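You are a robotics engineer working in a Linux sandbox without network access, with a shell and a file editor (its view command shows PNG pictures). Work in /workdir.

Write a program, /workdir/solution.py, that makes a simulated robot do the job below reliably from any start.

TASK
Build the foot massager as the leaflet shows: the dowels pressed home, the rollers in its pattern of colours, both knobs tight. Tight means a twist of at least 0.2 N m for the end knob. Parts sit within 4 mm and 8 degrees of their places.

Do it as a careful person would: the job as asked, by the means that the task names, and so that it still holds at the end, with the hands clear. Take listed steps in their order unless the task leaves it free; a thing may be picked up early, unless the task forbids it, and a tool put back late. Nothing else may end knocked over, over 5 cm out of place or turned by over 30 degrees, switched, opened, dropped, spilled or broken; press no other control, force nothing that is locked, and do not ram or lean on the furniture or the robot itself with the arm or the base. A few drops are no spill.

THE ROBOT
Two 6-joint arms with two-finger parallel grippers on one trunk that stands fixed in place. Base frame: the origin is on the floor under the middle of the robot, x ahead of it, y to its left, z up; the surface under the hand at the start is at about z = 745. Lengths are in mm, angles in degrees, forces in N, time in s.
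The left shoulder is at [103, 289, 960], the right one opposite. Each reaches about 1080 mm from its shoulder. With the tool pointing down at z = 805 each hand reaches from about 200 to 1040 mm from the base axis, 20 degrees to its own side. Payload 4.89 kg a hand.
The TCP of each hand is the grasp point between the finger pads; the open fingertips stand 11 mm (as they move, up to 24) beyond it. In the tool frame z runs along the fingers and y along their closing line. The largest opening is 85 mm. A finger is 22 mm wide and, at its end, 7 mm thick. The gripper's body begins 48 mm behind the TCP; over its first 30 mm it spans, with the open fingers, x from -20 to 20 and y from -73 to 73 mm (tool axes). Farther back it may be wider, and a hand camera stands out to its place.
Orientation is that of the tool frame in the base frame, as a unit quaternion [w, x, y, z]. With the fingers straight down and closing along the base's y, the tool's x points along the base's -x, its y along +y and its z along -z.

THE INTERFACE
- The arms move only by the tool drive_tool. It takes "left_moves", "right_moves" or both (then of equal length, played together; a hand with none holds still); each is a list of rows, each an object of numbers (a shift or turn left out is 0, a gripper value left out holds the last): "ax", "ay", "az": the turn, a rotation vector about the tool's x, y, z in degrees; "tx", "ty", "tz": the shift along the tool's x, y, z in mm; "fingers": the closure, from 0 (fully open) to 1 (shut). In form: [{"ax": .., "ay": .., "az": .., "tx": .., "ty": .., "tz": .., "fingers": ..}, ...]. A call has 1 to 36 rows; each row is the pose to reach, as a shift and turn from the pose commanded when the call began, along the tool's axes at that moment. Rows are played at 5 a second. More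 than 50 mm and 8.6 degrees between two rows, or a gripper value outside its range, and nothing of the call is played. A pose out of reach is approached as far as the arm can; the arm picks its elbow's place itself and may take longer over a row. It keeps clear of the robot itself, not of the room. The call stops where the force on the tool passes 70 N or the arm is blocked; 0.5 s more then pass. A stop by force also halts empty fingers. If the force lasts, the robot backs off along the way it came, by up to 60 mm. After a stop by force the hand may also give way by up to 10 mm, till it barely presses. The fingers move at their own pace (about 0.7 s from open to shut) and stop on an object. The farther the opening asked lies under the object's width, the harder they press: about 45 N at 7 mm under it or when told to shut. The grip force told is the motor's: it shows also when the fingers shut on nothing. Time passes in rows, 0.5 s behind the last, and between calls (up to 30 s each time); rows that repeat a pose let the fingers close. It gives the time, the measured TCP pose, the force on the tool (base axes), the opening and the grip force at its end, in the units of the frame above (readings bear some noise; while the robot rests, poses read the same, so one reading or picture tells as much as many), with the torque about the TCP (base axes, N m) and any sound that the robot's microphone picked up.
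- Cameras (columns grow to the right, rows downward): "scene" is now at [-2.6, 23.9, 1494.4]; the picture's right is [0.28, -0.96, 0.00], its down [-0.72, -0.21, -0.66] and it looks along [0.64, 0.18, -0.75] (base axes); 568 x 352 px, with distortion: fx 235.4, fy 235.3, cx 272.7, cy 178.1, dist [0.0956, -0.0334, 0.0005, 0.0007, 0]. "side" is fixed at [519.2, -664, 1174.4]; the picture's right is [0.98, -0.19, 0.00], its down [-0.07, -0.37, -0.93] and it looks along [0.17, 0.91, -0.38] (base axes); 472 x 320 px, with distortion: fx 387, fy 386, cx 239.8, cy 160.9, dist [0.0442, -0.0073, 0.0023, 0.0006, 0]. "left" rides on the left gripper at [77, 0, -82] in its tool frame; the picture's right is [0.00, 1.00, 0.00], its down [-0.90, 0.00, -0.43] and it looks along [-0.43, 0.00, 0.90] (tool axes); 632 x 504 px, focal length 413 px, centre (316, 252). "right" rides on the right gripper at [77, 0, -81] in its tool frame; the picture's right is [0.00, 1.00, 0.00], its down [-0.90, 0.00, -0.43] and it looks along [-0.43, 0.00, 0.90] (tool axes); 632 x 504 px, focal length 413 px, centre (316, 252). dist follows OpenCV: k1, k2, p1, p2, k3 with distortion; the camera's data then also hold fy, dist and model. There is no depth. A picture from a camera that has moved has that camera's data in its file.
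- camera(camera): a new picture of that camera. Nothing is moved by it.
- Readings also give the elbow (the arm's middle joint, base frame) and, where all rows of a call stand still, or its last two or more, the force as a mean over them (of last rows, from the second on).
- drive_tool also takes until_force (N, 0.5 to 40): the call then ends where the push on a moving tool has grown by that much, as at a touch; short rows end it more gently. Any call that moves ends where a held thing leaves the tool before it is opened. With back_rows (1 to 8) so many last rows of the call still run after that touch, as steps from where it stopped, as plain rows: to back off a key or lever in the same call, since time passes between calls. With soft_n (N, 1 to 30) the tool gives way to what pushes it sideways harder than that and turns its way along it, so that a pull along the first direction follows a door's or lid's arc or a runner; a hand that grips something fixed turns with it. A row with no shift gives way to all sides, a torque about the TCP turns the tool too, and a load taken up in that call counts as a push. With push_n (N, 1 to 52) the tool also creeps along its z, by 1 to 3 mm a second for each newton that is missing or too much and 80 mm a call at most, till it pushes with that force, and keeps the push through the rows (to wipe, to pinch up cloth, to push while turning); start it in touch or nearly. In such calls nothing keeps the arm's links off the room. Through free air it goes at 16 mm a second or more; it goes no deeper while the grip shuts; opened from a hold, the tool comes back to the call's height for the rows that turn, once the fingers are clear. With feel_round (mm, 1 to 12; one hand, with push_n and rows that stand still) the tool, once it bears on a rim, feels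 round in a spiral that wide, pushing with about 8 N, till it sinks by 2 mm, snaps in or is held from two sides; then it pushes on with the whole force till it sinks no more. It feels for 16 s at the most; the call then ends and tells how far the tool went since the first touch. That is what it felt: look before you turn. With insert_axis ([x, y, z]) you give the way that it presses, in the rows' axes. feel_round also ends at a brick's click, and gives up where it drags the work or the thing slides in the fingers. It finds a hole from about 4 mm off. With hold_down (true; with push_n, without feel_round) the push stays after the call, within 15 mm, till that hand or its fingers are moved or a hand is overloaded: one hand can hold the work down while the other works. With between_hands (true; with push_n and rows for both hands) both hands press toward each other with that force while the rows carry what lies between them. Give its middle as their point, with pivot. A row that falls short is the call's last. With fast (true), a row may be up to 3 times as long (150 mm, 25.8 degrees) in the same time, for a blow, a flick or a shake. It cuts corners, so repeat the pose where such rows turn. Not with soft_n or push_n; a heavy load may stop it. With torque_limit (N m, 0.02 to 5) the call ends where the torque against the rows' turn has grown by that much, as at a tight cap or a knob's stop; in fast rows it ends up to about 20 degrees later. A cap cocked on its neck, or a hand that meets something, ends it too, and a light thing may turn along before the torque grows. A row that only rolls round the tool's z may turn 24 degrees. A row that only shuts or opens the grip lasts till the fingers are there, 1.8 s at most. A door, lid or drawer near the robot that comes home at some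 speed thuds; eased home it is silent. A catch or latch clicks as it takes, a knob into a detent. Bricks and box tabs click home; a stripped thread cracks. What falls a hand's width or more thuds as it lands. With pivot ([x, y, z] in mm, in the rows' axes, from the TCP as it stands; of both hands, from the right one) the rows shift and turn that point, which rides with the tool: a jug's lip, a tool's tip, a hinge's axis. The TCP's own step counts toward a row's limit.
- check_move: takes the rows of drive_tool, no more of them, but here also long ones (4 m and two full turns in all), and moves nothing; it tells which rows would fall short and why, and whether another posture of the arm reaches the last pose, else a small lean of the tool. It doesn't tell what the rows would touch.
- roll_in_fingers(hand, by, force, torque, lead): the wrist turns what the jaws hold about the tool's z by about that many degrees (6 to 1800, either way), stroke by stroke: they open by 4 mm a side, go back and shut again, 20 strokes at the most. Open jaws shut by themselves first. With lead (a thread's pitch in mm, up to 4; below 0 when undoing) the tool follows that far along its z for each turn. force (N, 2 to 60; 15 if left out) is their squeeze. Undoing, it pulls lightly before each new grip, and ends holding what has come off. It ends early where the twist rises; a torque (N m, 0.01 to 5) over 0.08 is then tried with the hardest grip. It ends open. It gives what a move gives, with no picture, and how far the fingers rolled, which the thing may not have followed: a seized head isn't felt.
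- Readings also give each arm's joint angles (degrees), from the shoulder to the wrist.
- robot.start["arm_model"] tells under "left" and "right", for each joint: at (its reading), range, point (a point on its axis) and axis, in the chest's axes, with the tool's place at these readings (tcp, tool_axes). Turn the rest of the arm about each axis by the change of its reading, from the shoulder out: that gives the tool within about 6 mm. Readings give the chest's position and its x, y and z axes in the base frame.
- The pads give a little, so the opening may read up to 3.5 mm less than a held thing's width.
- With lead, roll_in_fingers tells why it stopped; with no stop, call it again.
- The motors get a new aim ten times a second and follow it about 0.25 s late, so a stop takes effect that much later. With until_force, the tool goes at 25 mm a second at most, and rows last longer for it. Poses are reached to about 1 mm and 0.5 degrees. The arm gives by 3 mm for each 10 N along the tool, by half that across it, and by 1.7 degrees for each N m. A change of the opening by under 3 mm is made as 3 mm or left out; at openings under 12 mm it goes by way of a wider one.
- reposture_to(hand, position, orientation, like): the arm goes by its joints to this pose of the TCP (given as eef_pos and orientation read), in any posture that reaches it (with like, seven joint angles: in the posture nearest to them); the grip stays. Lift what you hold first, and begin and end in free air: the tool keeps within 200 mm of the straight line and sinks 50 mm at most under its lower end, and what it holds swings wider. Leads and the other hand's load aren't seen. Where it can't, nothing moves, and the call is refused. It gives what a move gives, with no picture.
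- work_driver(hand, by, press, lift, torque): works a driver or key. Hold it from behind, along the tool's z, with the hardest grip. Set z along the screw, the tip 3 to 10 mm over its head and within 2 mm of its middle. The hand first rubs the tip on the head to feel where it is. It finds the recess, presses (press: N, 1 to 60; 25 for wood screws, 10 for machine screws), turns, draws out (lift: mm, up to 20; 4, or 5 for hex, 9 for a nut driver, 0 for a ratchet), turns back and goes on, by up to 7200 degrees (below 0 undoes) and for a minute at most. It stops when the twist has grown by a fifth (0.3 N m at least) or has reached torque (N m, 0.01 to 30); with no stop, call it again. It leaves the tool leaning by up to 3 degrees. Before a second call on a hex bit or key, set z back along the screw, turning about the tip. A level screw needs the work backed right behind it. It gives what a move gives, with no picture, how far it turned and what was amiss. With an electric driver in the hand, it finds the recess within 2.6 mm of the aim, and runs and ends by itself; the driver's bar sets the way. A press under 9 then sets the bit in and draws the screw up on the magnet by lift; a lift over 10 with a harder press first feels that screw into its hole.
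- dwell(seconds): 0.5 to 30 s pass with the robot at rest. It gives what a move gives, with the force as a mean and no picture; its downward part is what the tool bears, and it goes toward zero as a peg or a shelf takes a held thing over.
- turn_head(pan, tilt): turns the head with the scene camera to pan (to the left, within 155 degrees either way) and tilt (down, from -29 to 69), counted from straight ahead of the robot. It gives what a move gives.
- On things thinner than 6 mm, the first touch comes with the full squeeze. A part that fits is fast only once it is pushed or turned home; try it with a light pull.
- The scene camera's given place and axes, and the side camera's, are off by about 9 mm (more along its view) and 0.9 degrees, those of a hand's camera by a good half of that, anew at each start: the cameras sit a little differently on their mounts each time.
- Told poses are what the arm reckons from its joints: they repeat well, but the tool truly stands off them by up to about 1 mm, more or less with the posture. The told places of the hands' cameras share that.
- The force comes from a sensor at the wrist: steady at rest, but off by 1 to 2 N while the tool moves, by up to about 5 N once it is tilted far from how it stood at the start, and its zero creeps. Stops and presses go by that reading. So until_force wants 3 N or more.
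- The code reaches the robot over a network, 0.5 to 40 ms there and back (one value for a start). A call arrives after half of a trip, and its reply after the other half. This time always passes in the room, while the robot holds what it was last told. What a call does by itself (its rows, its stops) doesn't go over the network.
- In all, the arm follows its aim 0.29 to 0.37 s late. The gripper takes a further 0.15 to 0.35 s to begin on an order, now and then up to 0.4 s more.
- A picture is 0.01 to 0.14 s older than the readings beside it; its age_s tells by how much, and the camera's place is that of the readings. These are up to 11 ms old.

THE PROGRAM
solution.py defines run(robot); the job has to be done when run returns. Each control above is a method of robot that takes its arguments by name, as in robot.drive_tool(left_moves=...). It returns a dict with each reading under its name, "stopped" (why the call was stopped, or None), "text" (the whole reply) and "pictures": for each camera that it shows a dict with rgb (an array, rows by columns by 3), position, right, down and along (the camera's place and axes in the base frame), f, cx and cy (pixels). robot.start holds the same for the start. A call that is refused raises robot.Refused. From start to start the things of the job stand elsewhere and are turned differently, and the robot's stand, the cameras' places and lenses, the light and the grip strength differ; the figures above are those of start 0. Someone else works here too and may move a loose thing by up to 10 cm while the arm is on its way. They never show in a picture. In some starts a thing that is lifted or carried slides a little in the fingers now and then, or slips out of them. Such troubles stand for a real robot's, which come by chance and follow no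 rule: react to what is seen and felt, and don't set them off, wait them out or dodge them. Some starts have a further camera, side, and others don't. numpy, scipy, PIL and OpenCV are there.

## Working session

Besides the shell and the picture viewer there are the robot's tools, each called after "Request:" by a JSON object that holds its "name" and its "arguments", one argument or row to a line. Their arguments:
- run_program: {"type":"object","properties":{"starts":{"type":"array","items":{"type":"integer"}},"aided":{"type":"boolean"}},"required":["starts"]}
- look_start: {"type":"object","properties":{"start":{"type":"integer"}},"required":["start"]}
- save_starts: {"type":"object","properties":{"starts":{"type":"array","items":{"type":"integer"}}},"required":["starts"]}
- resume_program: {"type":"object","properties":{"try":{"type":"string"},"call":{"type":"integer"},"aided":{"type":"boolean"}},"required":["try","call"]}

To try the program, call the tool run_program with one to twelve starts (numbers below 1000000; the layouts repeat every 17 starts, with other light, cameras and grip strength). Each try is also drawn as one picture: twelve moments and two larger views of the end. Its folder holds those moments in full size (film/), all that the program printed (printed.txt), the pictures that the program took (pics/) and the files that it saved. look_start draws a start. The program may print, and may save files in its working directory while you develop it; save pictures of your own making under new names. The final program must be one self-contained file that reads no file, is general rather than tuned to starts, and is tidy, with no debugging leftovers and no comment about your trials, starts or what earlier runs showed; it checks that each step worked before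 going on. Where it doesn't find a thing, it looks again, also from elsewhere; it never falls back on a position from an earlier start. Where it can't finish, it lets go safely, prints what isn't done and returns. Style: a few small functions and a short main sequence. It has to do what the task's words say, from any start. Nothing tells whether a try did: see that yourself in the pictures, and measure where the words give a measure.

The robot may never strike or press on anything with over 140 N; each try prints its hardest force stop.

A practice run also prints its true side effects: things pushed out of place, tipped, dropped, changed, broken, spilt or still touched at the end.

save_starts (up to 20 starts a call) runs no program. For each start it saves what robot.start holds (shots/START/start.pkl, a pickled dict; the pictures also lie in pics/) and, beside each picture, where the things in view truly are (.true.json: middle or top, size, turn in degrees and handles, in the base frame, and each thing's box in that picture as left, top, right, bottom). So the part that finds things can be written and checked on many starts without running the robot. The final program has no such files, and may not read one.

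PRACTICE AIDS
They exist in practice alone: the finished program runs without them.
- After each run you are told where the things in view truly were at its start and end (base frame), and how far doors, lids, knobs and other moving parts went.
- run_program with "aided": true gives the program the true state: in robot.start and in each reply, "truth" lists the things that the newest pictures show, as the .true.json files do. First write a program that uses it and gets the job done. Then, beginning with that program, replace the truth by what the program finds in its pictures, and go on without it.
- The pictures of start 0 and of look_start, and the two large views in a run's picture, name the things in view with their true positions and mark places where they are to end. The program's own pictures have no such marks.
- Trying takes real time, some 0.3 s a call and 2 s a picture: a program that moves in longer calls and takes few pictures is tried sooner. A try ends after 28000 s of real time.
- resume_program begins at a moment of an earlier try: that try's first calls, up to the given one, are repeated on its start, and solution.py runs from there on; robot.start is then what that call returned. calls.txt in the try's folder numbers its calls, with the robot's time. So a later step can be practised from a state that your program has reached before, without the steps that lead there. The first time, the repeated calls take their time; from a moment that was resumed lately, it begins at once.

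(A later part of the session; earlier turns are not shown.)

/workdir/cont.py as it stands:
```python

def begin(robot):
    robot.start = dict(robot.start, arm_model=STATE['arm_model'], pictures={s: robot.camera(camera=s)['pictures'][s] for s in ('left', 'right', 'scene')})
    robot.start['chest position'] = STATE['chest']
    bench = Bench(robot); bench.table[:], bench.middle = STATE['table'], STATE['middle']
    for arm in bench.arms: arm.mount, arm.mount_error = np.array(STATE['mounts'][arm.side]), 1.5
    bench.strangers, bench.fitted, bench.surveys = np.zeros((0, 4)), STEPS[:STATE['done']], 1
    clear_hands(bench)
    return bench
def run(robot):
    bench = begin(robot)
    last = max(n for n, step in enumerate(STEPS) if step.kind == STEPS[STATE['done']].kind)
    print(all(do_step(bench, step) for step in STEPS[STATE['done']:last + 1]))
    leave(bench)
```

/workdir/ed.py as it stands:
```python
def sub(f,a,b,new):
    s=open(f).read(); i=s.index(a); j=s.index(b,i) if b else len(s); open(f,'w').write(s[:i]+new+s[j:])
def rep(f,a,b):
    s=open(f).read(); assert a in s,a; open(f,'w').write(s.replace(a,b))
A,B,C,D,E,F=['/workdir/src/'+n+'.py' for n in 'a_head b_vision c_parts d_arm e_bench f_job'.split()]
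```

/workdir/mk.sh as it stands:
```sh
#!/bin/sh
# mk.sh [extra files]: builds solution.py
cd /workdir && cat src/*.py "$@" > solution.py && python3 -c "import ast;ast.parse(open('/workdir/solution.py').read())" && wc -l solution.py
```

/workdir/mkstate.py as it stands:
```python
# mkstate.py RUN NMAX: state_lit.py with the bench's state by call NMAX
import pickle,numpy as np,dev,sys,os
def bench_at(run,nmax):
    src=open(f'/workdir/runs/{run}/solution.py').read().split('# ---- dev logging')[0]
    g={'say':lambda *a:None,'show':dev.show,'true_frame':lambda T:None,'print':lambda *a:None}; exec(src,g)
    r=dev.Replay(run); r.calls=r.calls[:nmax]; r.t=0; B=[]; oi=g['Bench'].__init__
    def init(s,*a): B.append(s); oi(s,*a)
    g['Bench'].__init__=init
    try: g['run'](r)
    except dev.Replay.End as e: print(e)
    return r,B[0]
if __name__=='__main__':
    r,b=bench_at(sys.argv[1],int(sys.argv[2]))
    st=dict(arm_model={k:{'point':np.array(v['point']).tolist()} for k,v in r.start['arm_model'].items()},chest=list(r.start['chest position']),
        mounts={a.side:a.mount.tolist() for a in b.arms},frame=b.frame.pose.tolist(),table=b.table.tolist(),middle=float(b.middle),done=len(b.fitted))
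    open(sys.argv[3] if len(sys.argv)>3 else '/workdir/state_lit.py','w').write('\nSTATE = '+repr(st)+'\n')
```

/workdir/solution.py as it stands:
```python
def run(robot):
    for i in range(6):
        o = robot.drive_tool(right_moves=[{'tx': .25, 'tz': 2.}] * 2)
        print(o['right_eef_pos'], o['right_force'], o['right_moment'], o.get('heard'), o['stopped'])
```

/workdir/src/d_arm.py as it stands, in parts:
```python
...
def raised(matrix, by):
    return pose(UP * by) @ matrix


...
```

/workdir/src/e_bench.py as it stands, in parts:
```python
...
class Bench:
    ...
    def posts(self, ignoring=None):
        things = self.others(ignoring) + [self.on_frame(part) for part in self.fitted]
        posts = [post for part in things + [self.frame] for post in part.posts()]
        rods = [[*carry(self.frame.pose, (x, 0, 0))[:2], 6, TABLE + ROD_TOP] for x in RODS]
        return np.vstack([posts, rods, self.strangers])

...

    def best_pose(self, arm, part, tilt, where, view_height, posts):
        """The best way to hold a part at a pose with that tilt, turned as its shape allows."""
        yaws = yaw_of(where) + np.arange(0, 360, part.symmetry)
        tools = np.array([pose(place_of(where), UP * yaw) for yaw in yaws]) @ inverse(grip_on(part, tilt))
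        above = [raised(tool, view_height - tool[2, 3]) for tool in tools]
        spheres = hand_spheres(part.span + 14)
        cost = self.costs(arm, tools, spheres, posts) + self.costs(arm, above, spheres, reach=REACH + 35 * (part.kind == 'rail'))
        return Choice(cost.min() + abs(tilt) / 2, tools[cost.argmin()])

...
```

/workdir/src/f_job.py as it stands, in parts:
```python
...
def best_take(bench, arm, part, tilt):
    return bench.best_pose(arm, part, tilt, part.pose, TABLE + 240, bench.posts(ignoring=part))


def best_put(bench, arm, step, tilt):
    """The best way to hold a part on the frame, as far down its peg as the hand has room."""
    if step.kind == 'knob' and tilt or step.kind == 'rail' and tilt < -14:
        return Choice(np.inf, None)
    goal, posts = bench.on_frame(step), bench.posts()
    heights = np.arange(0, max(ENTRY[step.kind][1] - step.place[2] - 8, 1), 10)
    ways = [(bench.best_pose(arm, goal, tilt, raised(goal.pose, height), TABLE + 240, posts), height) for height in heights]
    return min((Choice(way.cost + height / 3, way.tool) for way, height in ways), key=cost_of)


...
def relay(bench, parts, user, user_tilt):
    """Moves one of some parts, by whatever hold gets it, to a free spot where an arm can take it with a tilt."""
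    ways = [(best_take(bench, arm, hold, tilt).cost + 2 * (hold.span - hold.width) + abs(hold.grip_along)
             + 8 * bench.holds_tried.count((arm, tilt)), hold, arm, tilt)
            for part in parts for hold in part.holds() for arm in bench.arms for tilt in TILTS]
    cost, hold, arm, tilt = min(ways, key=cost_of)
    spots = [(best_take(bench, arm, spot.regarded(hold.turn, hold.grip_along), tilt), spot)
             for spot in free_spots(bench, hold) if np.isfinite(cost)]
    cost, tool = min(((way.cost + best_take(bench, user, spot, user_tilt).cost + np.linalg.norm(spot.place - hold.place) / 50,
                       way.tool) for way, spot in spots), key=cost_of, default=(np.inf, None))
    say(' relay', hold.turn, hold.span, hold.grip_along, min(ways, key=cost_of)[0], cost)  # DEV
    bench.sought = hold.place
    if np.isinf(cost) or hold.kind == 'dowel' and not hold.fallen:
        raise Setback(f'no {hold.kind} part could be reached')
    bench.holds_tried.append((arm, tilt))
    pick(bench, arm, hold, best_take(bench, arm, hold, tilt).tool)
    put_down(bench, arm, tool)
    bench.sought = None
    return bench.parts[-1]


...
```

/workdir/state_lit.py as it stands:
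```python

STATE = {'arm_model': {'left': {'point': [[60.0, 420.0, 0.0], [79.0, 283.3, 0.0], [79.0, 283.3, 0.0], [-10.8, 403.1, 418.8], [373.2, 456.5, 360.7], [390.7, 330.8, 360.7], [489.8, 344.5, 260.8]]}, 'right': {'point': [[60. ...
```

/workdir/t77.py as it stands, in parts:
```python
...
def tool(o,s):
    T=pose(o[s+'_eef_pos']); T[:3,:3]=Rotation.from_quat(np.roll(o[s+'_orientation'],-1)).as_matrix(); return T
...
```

```bash
cd /workdir && python3 - <<'E'
from ed import *
rep(E,'''    def best_pose(self, arm, part, tilt, where, view_height, posts):
        """The best way to hold a part at a pose with that tilt, turned as its shape allows."""
''','''    def best_pose(self, arm, part, tilt, where, posts, slant):
        """The best way to hold a part at a pose with that tilt, turned as its shape allows. The way down may slant a little."""
''')
rep(E,"raised(tool, view_height - tool[2, 3])","raised(tool, TABLE + 240 - tool[2, 3])")
rep(E,"reach=REACH + 35 * (part.kind == 'rail'))","reach=REACH + 35 * slant)")
rep(F,"part.pose, TABLE + 240, bench.posts(ignoring=part))","part.pose, bench.posts(ignoring=part), slant=True)")
rep(F,"    ways = [(bench.best_pose(arm, goal, tilt, raised(goal.pose, height), TABLE + 240, posts), height) for height in heights]",
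"    ways = [(bench.best_pose(arm, goal, tilt, raised(goal.pose, height), posts, slant=step.kind == 'rail'), height) for height in heights]")
rep(F,"for arm in bench.arms for tilt in TILTS]\n    cost, hold","for arm in bench.arms for tilt in TILTS + (42, 50)]\n    cost, hold")
E
grep -n "best_pose\|TILTS" src/*.py; timeout 400 python3 mkstate.py 049_start216 528 && ./mk.sh state_lit.py cont.py devlog.py
```

```text
src/e_bench.py:4:TILTS = (0, -7, 7, -14, 14, -21, 21, -28, 28, -35, 35)
src/e_bench.py:83:    def best_pose(self, arm, part, tilt, where, posts, slant):
src/f_job.py:21:    return bench.best_pose(arm, part, tilt, part.pose, bench.posts(ignoring=part), slant=True)
src/f_job.py:30:    ways = [(bench.best_pose(arm, goal, tilt, raised(goal.pose, height), posts, slant=step.kind == 'rail'), height) for height in heights]
src/f_job.py:101:            for part in parts for hold in part.holds() for arm in bench.arms for tilt in TILTS + (42, 50)]
src/f_job.py:170:            take(bench, upright, {(arm, tilt): best_put(bench, arm, step, tilt).cost for arm, tilt in product(bench.arms, TILTS)})
diverged at 528
1457 solution.py
```

Request:
{"name": "resume_program", "arguments": {
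  "try": "049_start216",
  "call": 528
}}

```text
start 216: the program ran to its end; ended at 1016 s after 75 calls; force stops 0; side effects: none; picture: runs/051_start216/film.png
truly, at the start (base frame, mm): massager frame middle [717.0, 131.0, 827.0], turned 100.0 degrees; ribbed roller middle [663.0, 306.0, 765.0], turned -21.0 degrees; ribbed roller middle [617.0, 100.0, 765.0], turned -138.0 degrees; ribbed roller middle [982.0, 84.0, 765.0], turned -82.0 degrees; brown studded roller middle [845.0, 252.0, 760.0], turned -94.0 degrees; red studded roller middle [655.0, 486.0, 760.0], turned 140.0 degrees; brown studded roller middle [887.0, -93.0, 760.0], turned -141.0 degrees; red studded roller middle [839.0, -27.0, 760.0], turned -86.0 degrees; red studded roller middle [789.0, 358.0, 760.0], turned -13.0 degrees; brown studded roller middle [805.0, -260.0, 760.0], turned -97.0 degrees; red studded roller middle [718.0, -220.0, 760.0], turned -5.0 degrees; brown studded roller middle [786.0, 466.0, 760.0], turned -8.0 degrees; ribbed roller middle [895.0, 468.0, 765.0], turned 42.0 degrees; ribbed roller middle [707.0, -92.0, 765.0], turned -33.0 degrees; ribbed roller middle [1021.0, -178.0, 765.0], turned 38.0 degrees; side rail middle [915.0, 195.0, 753.0], turned -90.0 degrees
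truly, at the end (base frame, mm): massager frame middle [716.0, 131.0, 827.0], turned 100.0 degrees; ribbed roller middle [731.0, 51.0, 781.0], turned -57.0 degrees; ribbed roller middle [702.0, 210.0, 781.0], turned -177.0 degrees; ribbed roller middle [702.0, 210.0, 861.0], turned -155.0 degrees; brown studded roller middle [712.0, 157.0, 776.0], turned -133.0 degrees; red studded roller middle [713.0, 157.0, 866.0], turned 144.0 degrees; brown studded roller middle [721.0, 103.0, 806.0], turned -94.0 degrees; red studded roller middle [713.0, 156.0, 806.0], turned -49.0 degrees; red studded roller middle [721.0, 104.0, 776.0], turned -57.0 degrees; brown studded roller middle [713.0, 156.0, 836.0], turned 6.0 degrees; red studded roller middle [722.0, 103.0, 836.0], turned 63.0 degrees; brown studded roller middle [722.0, 103.0, 866.0], turned 24.0 degrees; ribbed roller middle [731.0, 51.0, 821.0], turned -101.0 degrees; ribbed roller middle [702.0, 210.0, 821.0], turned -62.0 degrees; ribbed roller middle [731.0, 51.0, 861.0], turned 20.0 degrees; side rail middle [915.0, 195.0, 753.0], turned -90.0 degrees
True
```

```bash
cd /workdir && grep -E "relay|pick|down|SETBACK|seen" runs/051_start216/log.txt | cut -c1-140; timeout 400 python3 mkstate.py 049_start217 124 && ./mk.sh state_lit.py cont.py devlog.py
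```

```text
 relay 0 39.0 17.6 78.3189480576412 60.172693190069864
 pick ribbed 1 [1056.62 -202.46  745.  ] right [-213.   50.]
  seen 0.83 [2.17 2.65 0.  ]
  down ribbed [ 805.5 -245.1  744.4   -0.     0.6   90.4] [ 2.8 -1.1  3.9]
 pick ribbed 1 [ 805.46 -245.12  745.  ] right [-270.   50.]
  seen 0.59 [ 2.95 -0.02  0.  ]
  down ribbed [ 757.1 -244.5  744.3    0.2   -0.3    0.1] [-0.4  2.7 -1.5]
 pick ribbed 0 [ 757.06 -244.47  745.  ] right [ 0. -0.]
  seen 1.0 [-0.44 -0.73  0.  ]
diverged at 124
1457 solution.py
```

Request:
{"name": "resume_program", "arguments": {
  "try": "049_start217",
  "call": 124
}}

```text
start 217: the program ran to its end; ended at 408 s after 111 calls; force stops 0; side effects: none; picture: runs/052_start217/film.png
truly, at the start (base frame, mm): massager frame middle [713.0, 173.0, 827.0], turned -89.0 degrees; ribbed roller middle [795.0, 165.0, 765.0], turned -146.0 degrees; ribbed roller middle [808.0, 546.0, 765.0], turned 25.0 degrees; ribbed roller middle [571.0, -127.0, 765.0], turned 27.0 degrees; brown studded roller middle [751.0, 450.0, 760.0], turned 3.0 degrees; red studded roller middle [582.0, 233.0, 760.0], turned -76.0 degrees; brown studded roller middle [677.0, -9.0, 760.0], turned -75.0 degrees; red studded roller middle [599.0, -53.0, 760.0], turned -62.0 degrees; red studded roller middle [738.0, 9.0, 760.0], turned -5.0 degrees; brown studded roller middle [638.0, 51.0, 760.0], turned -89.0 degrees; red studded roller middle [921.0, 196.0, 760.0], turned 158.0 degrees; brown studded roller middle [611.0, 314.0, 760.0], turned 101.0 degrees; ribbed roller middle [696.0, 357.0, 765.0], turned -142.0 degrees; ribbed roller middle [735.0, -82.0, 765.0], turned -157.0 degrees; ribbed roller middle [565.0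, 25.0, 765.0], turned 15.0 degrees; side rail middle [877.0, 386.0, 753.0], turned 76.0 degrees
truly, at the end (base frame, mm): massager frame middle [713.0, 172.0, 827.0], turned -89.0 degrees; ribbed roller middle [795.0, 165.0, 765.0], turned -146.0 degrees; ribbed roller middle [808.0, 546.0, 765.0], turned 25.0 degrees; ribbed roller middle [571.0, -127.0, 765.0], turned 27.0 degrees; brown studded roller middle [751.0, 450.0, 760.0], turned 3.0 degrees; red studded roller middle [582.0, 233.0, 760.0], turned -76.0 degrees; brown studded roller middle [677.0, -9.0, 760.0], turned -75.0 degrees; red studded roller middle [599.0, -53.0, 760.0], turned -62.0 degrees; red studded roller middle [738.0, 9.0, 760.0], turned -5.0 degrees; brown studded roller middle [638.0, 51.0, 760.0], turned -89.0 degrees; red studded roller middle [921.0, 196.0, 760.0], turned 158.0 degrees; brown studded roller middle [611.0, 314.0, 760.0], turned 101.0 degrees; ribbed roller middle [696.0, 357.0, 765.0], turned -142.0 degrees; ribbed roller middle [735.0, -82.0, 765.0], turned -157.0 degrees; ribbed roller middle [565.0, 25.0, 765.0], turned 15.0 degrees; side rail middle [877.0, 386.0, 753.0], turned 76.0 degrees
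Setback: no dowel part was found
True
```

```bash
cd /workdir && cut -c1-150 runs/052_start217/log.txt; timeout 400 python3 mkstate.py 049_start213 55 && ./mk.sh state_lit.py cont.py devlog.py
```

```text
  planks [(array([876.94, 387.39, 743.79]), np.float64(0.41)), (array([712.27, 172.35, 744.98]), np.float64(0.83))]
  strays [(array([979., 183., 745.]), 1, 0.47), (array([690., 206., 756.]), 1, 0.43), (array([690., 176., 756.]), 1, 0.42), (array([691., 145., 756.])
  survey {'rail': 1, 'stand': 1, 'ribbed': 6, 'red': 4, 'brown': 4, 'knob': 2}
SETBACK 30 no dowel part was found
  planks [(array([877.27, 387.34, 744.62]), np.float64(0.49)), (array([713.37, 172.73, 744.96]), np.float64(0.87))]
  strays [(array([850., 367., 756.]), 1, 0.43), (array([848., 360., 756.]), 1, 0.42), (array([862., 415., 757.]), 1, 0.4), (array([863., 419., 757.]),
  survey {'rail': 1, 'stand': 1, 'ribbed': 6, 'red': 4, 'brown': 4, 'knob': 2}
  frame 0.73 [-0.3  0.5  0.9  0.1] truth None
  on 0.8 [-23.05  -1.56  -1.37]
  upright 12.0 [-0.7  0.2  0. ]
  upright [-0.78 -0.51  0.68] [-1.5  0.1  0.2]
  upright [ 1.12  0.09 -2.62] [-0.4  0.5 10.4]
  touch [ 0.52 -0.01  1.98] [-0.6  0.2  0.6]
  press [ 0.12 -0.31  1.88] [-0.8  0.2  6.1] 
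  press [0.42 0.09 1.88] [-0.9 -0.3  9.6] 
  press [ 0.22 -0.31  1.78] [-0.8  0.1 15.6] 
  press [ 0.22 -0.11  1.68] [-0.7  0.3 18.9] 
  press [ 0.62 -0.11  1.68] [-0.8  0.5 22.7] 
   ! 79 361 drive_tool snap 
  press [-0.48  0.39 -1.02] [-1.4  0.1 26.6] snap
  press [-0.18 -0.11 -1.32] [-1.4 -0.4 29. ] snap
  press [-0.18 -0.41 -1.42] [-1.5  0.1 32.5] snap
  press [ 0.62 -0.21 -1.12] [-1.9 -0.5 36.6] snap
  press [ 0.32 -0.11 -1.12] [-1.8 -0.2 42.2] snap
  press [ 0.12 -0.31 -1.12] [-1.5  0.  46.5] snap
  press [ 0.22 -0.01 -1.22] [-1.7 -0.2 52.5] snap
  frame 0.8 [-0.  -0.8 -0.9  0.2] truth None
  pinch 12.0 [-0.4  0.3 -0.3]
  pinch 11.5 [-0.1  0.5 -0.4]
diverged at 55
1457 solution.py
```

Request:
{"name": "resume_program", "arguments": {
  "try": "049_start213",
  "call": 55
}}

```text
start 213: the program ran to its end; ended at 572 s after 287 calls; force stops 1, the hardest at 70 N; side effects: none; picture: runs/053_start213/film.png
truly, at the start (base frame, mm): massager frame middle [619.0, 179.0, 827.0], turned -92.0 degrees; ribbed roller middle [663.0, 476.0, 765.0], turned -124.0 degrees; ribbed roller middle [575.0, 495.0, 765.0], turned 174.0 degrees; ribbed roller middle [621.0, -167.0, 765.0], turned 1.0 degrees; brown studded roller middle [533.0, 387.0, 760.0], turned 101.0 degrees; red studded roller middle [463.0, 182.0, 760.0], turned -150.0 degrees; brown studded roller middle [643.0, -16.0, 760.0], turned -114.0 degrees; red studded roller middle [518.0, -131.0, 760.0], turned 14.0 degrees; red studded roller middle [727.0, 412.0, 760.0], turned -11.0 degrees; brown studded roller middle [670.0, -95.0, 760.0], turned 110.0 degrees; red studded roller middle [493.0, -23.0, 760.0], turned 88.0 degrees; brown studded roller middle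 [628.0, 355.0, 760.0], turned 32.0 degrees; ribbed roller middle [537.0, 141.0, 765.0], turned 113.0 degrees; ribbed roller middle [730.0, -224.0, 765.0], turned 136.0 degrees; ribbed roller middle [513.0, 55.0, 765.0], turned 57.0 degrees; side rail middle [775.0, 207.0, 753.0], turned 74.0 degrees
truly, at the end (base frame, mm): massager frame middle [622.0, 180.0, 827.0], turned -94.0 degrees; ribbed roller middle [663.0, 476.0, 765.0], turned -124.0 degrees; ribbed roller middle [575.0, 495.0, 765.0], turned 174.0 degrees; ribbed roller middle [621.0, -167.0, 765.0], turned 1.0 degrees; brown studded roller middle [533.0, 387.0, 760.0], turned 101.0 degrees; red studded roller middle [462.0, 181.0, 760.0], turned -149.0 degrees; brown studded roller middle [643.0, -16.0, 760.0], turned -114.0 degrees; red studded roller middle [518.0, -131.0, 760.0], turned 14.0 degrees; red studded roller middle [727.0, 412.0, 760.0], turned -11.0 degrees; brown studded roller middle [670.0, -95.0, 760.0], turned 110.0 degrees; red studded roller middle [493.0, -23.0, 760.0], turned 88.0 degrees; brown studded roller middle [628.0, 355.0, 760.0], turned 32.0 degrees; ribbed roller middle [537.0, 141.0, 765.0], turned 113.0 degrees; ribbed roller middle [730.0, -224.0, 765.0], turned 136.0 degrees; ribbed roller middle [513.0, 55.0, 765.0], turned 57.0 degrees; side rail middle [775.0, 207.0, 753.0], turned 74.0 degrees
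Setback: a dowel part would not go on
True
```

```bash
cd /workdir && cut -c1-150 runs/053_start213/log.txt | grep -v "  press"; ./mk.sh devlog.py
```

```text
  planks [(array([775.32, 206.29, 743.36]), np.float64(0.41)), (array([619.78, 177.47, 745.37]), np.float64(0.71))]
  strays [(array([744., -79., 771.]), 1, 0.36), (array([744., -79., 771.]), 1, 0.35), (array([ 750., -126.,  771.]), 1, 0.34), (array([ 750., -126.,  
  survey {'rail': 1, 'stand': 1, 'dowel': 1, 'red': 4, 'ribbed': 6, 'brown': 4, 'knob': 2}
 cost 16.0
 pick dowel 0 [ 770.1  -127.48  749.  ] right [ 7. -0.]
  seen 0.8 [-0.24  0.03  0.  ]
  gap 11.6 [ 0.1 -0.2  0.  -0.  -0.   0.3]
  grip dowel 0.78 [ 0.  -0.1  0.  -0.1  0.1  0. ]
  frame 0.82 [ 0.4  0.4  0.1 -0.1] truth None
 put [43. -0.] at [620.49 204.9  752.44]
  gauge 0.1 [0.6 0.7 0.7]
  grip dowel 0.86 [-0.   0.2 -0.1 -0.3  1.7 -0. ]
  try True [ 1.4 -0.2  9.  -0.  -0.4 -0.1] z 16.5 [0.5 0.5 0.6]
  grip dowel 0.81 [-0.   0.3 -0.1 -0.4  6.6 -0. ]
  try True [ 0.2 -0.6  9.  -0.4 -0.1  0.5] z 16.4 [0.8 1.1 0.9]
  grip dowel 0.83 [-0.   0.1 -0.1 -0.2  7.4 -0. ]
  try True [ 0.7 -0.1  9.  -0.2 -0.1 -0. ] z 16.4 [ 0.6  0.9 -0.1]
  grip dowel 0.8 [-0.   0.  -0.1 -0.2  7.5 -0. ]
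  try True [ 0.2 -0.1  8.9 -0.1  0.1 -0. ] z 16.3 [0.6 1.  0.7]
  grip dowel 0.83 [-0.  -0.  -0.1 -0.1  7.5 -0. ]
  try True [-0.5 -0.6  8.8 -0.1  0.1 -0. ] z 16.2 [0.4 0.9 0.4]
  grip dowel 0.83 [-0.   0.  -0.1 -0.2  7.8 -0. ]
  try True [ 0.3 -0.2  9.  -0.1 -0.1 -0.1] z 16.4 [0.3 0.8 0.7]
  grip dowel 0.87 [-0.   0.  -0.1 -0.2  7.9 -0. ]
  try True [-0.5 -1.1  9.  -0.5  0.2  0.3] z 16.4 [1.  0.7 0.7]
  grip dowel 0.84 [-0.  -0.  -0.1 -0.1  8.  -0. ]
  try True [ 0.2  0.1  8.9  0.1  0.  -0.1] z 16.3 [0.5 0.9 0.6]
  grip dowel 0.9 [-0.  -0.  -0.1 -0.1  8.1 -0. ]
  try True [ 0.9 -1.2  9.  -0.4 -0.3 -0.1] z 16.5 [0.  0.3 1.1]
  grip dowel 0.83 [-0.   0.  -0.1 -0.2  8.2 -0. ]
  try True [ 0.7 -0.7  9.1 -0.4 -0.2 -0.1] z 16.6 [0.5 0.4 0.1]
  grip dowel 0.9 [-0.   0.  -0.1 -0.2  8.3 -0. ]
  try True [ 0.8 -0.1  8.9  0.  -0.3 -0.1] z 16.4 [0.  0.  0.5]
  grip dowel 0.81 [-0.  -0.  -0.1 -0.1  9.2 -0. ]
  try True [-0.3 -0.   8.8  0.2 -0.  -0.2] z 16.3 [0.7 0.8 0.3]
  grip dowel 0.88 [-0.   0.1 -0.1 -0.2  9.3 -0. ]
  try True [ 0.1 -0.5  8.7 -0.2  0.1 -0.1] z 16.2 [0.5 0.9 0.3]
  grip dowel 0.9 [-0.   0.1 -0.1 -0.2  9.5 -0. ]
SETBACK 113 a dowel part would not go on
  grip dowel 0.95 [-0.   0.  -0.1 -0.2  9.3 -0. ]
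  grip dowel 0.91 [-0.   0.1 -0.1 -0.3  9.4 -0. ]
  grip dowel 0.91 [-0.   0.1 -0.1 -0.2  9.4 -0. ]
  grip dowel 0.97 [-0.   0.  -0.1 -0.2  9.3 -0. ]
  grip dowel 0.87 [-0.   0.1 -0.1 -0.2  9.4 -0. ]
  grip dowel 0.94 [-0.   0.  -0.1 -0.2  9.4 -0. ]
  planks [(array([774.62, 206.39, 743.82]), np.float64(0.5)), (array([621.42, 180.25, 744.9 ]), np.float64(0.75))]
  strays [(array([474., 213., 745.]), 1, 0.9), (array([443., 272., 745.]), 1, 0.52), (array([600., 184., 756.]), 1, 0.47), (array([598., 148., 756.]),
  survey {'rail': 1, 'stand': 1, 'red': 4, 'ribbed': 6, 'brown': 4, 'knob': 2, 'dowel': 1}
  grip dowel 0.83 [-0.   0.1 -0.1 -0.3  9.4 -0. ]
  frame 0.88 [-0.5 -2.   0.4 -0.1] truth None
 put [41. -0.] at [625.03 206.61 752.29]
  gauge -1.0 [0.7 0.8 0.4]
  grip dowel 0.84 [ 0.   0.1  1.  -0.3  8.8 -0. ]
  try True [-0.1 -0.   4.7 -0.3  0.1 -0. ] z 12.0 [-0.6 -0.1 12.9]
  try True [ 1.6  0.2  2.7  0.5 -0.4 -0.1] z 10.0 [-0.5 -0.2 22.9]
  try True [ 2.4 -0.2  2.6 -0.2 -0.6  0.1] z 9.9 [-1.2 -0.8 31.9]
  frame 0.79 [-0.1  0.  -0.3 -0.1] truth None
  on 0.86 [ 4.48  3.44 -0.44]
  touch [ 0.35 -0.02  3.62] [0.  0.1 1.7]
   ! 174 378 drive_tool snap stopped in row 2 (right hand): the force on the tool passed its limit at 70 N (the readings are from after the stop); th
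  frame 0.77 [-0.5  0.6  0.4 -0. ] truth None
  pinch 11.6 [0.4 0.4 0. ]
  pinch 11.9 [-0.1  0.6  0.2]
 cost inf
 relay 0 12.0 -42.9 45.16889113645085 37.887014384167465
 pick dowel 1 [474.05 213.16 745.  ] left [-62.  -0.]
  seen 0.87 [ 1.23 -0.69  0.  ]
  gap 11.6 [ 0.3  0.7  0.2  0.1 -0.4  0.3]
  down dowel [ 505.4 -224.8  744.9    0.1   -0.4  -44.5] [-0.2 -0.2  1. ]
 pick dowel 1 [ 505.38 -224.77  745.  ] right [-224.   50.]
  seen 0.96 [0.52 3.36 0.  ]
  gap 11.9 [ 0.1 -0.8  0.3 -0.   0.2  0. ]
  grip dowel 0.91 [-0.  -0.2  0.  -0.6 -0.1  0. ]
  frame 0.89 [-0.6 -0.3 -0.1  0.2] truth None
 put [ -4. -40.] at [621.38 151.51 752.28]
  gauge 1.4 [0.7 0.2 0.1]
  grip dowel 0.93 [-0.  -0.3 -1.4 -0.6 -0.1 -0. ]
  try True [ 1.2 -1.4  9.1 -0.7 -0.6  0.3] z 16.4 [ 0.3  0.3 -0.1]
  grip dowel 0.94 [-0.  -0.2 -1.4 -0.7  0.6 -0. ]
  try True [ 1.5 -0.2  3.6 -0.3 -0.7  0.1] z 10.8 [-0.5 -1.1 11.7]
  try False [ 2.   0.5  0.9  0.1 -0.6 -0.3] z 8.1 [ 0.7 -0.6 16.9]
  frame 0.81 [ 0.6  0.  -0.7  0.1] truth None
  on 0.73 [-1.37  0.99 -0.63]
  touch [-0.22 -0.08  1.96] [0.1 0.5 1. ]
   ! 255 522 drive_tool snap 
  frame 0.84 [ 0.4  0.2  0.6 -0.1] truth None
  pinch 11.9 [0.  0.4 0. ]
  pinch 11.9 [ 0.2 -0.3  0.3]
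1441 solution.py
```

```bash
cd /workdir && grep -B12 -A12 "70 N" runs/053_start213/log.txt | cut -c1-200 | grep -v grip; grep -l "70 N" runs/0[2-5]*/log.txt
```

```text
  frame 0.79 [-0.1  0.  -0.3 -0.1] truth None
  on 0.86 [ 4.48  3.44 -0.44]
  touch [ 0.35 -0.02  3.62] [0.  0.1 1.7]
  press [0.35 0.08 3.52] [-0.3  0.   5.9] 
  press [-0.05  0.28  3.52] [0.5 0.5 9.3] 
  press [0.25 0.78 3.42] [-0.3  0.4 13.9] 
  press [ 0.35 -0.32  3.52] [ 0.5  1.1 17.2] 
  press [0.25 0.18 3.42] [ 0.5  1.1 20.8] 
  press [-0.05 -0.02  3.42] [ 0.6  0.9 26.2] 
  press [0.35 0.08 3.42] [ 0.6  1.  29.2] 
  press [-0.05  0.28  3.22] [ 0.5  1.4 34.3] 
  press [0.15 0.68 3.22] [ 0.3  0.8 37.5] 
   ! 174 378 drive_tool snap stopped in row 2 (right hand): the force on the tool passed its limit at 70 N (the readings are from after the stop); th
  press [ 0.25 -0.32 -0.58] [-0.2  0.6  1.2] snap
  press [ 0.85  0.38 -0.78] [0.2 0.7 5.2] snap
  press [ 0.35 -0.02 -0.78] [0.9 0.8 8.5] snap
  press [ 0.25  0.18 -0.78] [ 0.4  1.  13.7] snap
  press [ 0.25  0.68 -0.78] [ 0.6  0.6 17. ] snap
  frame 0.77 [-0.5  0.6  0.4 -0. ] truth None
  pinch 11.6 [0.4 0.4 0. ]
  pinch 11.9 [-0.1  0.6  0.2]
 cost inf
 relay 0 12.0 -42.9 45.16889113645085 37.887014384167465
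 pick dowel 1 [474.05 213.16 745.  ] left [-62.  -0.]
  seen 0.87 [ 1.23 -0.69  0.  ]
runs/026_start34/log.txt
runs/028_start47/log.txt
runs/053_start213/log.txt
```

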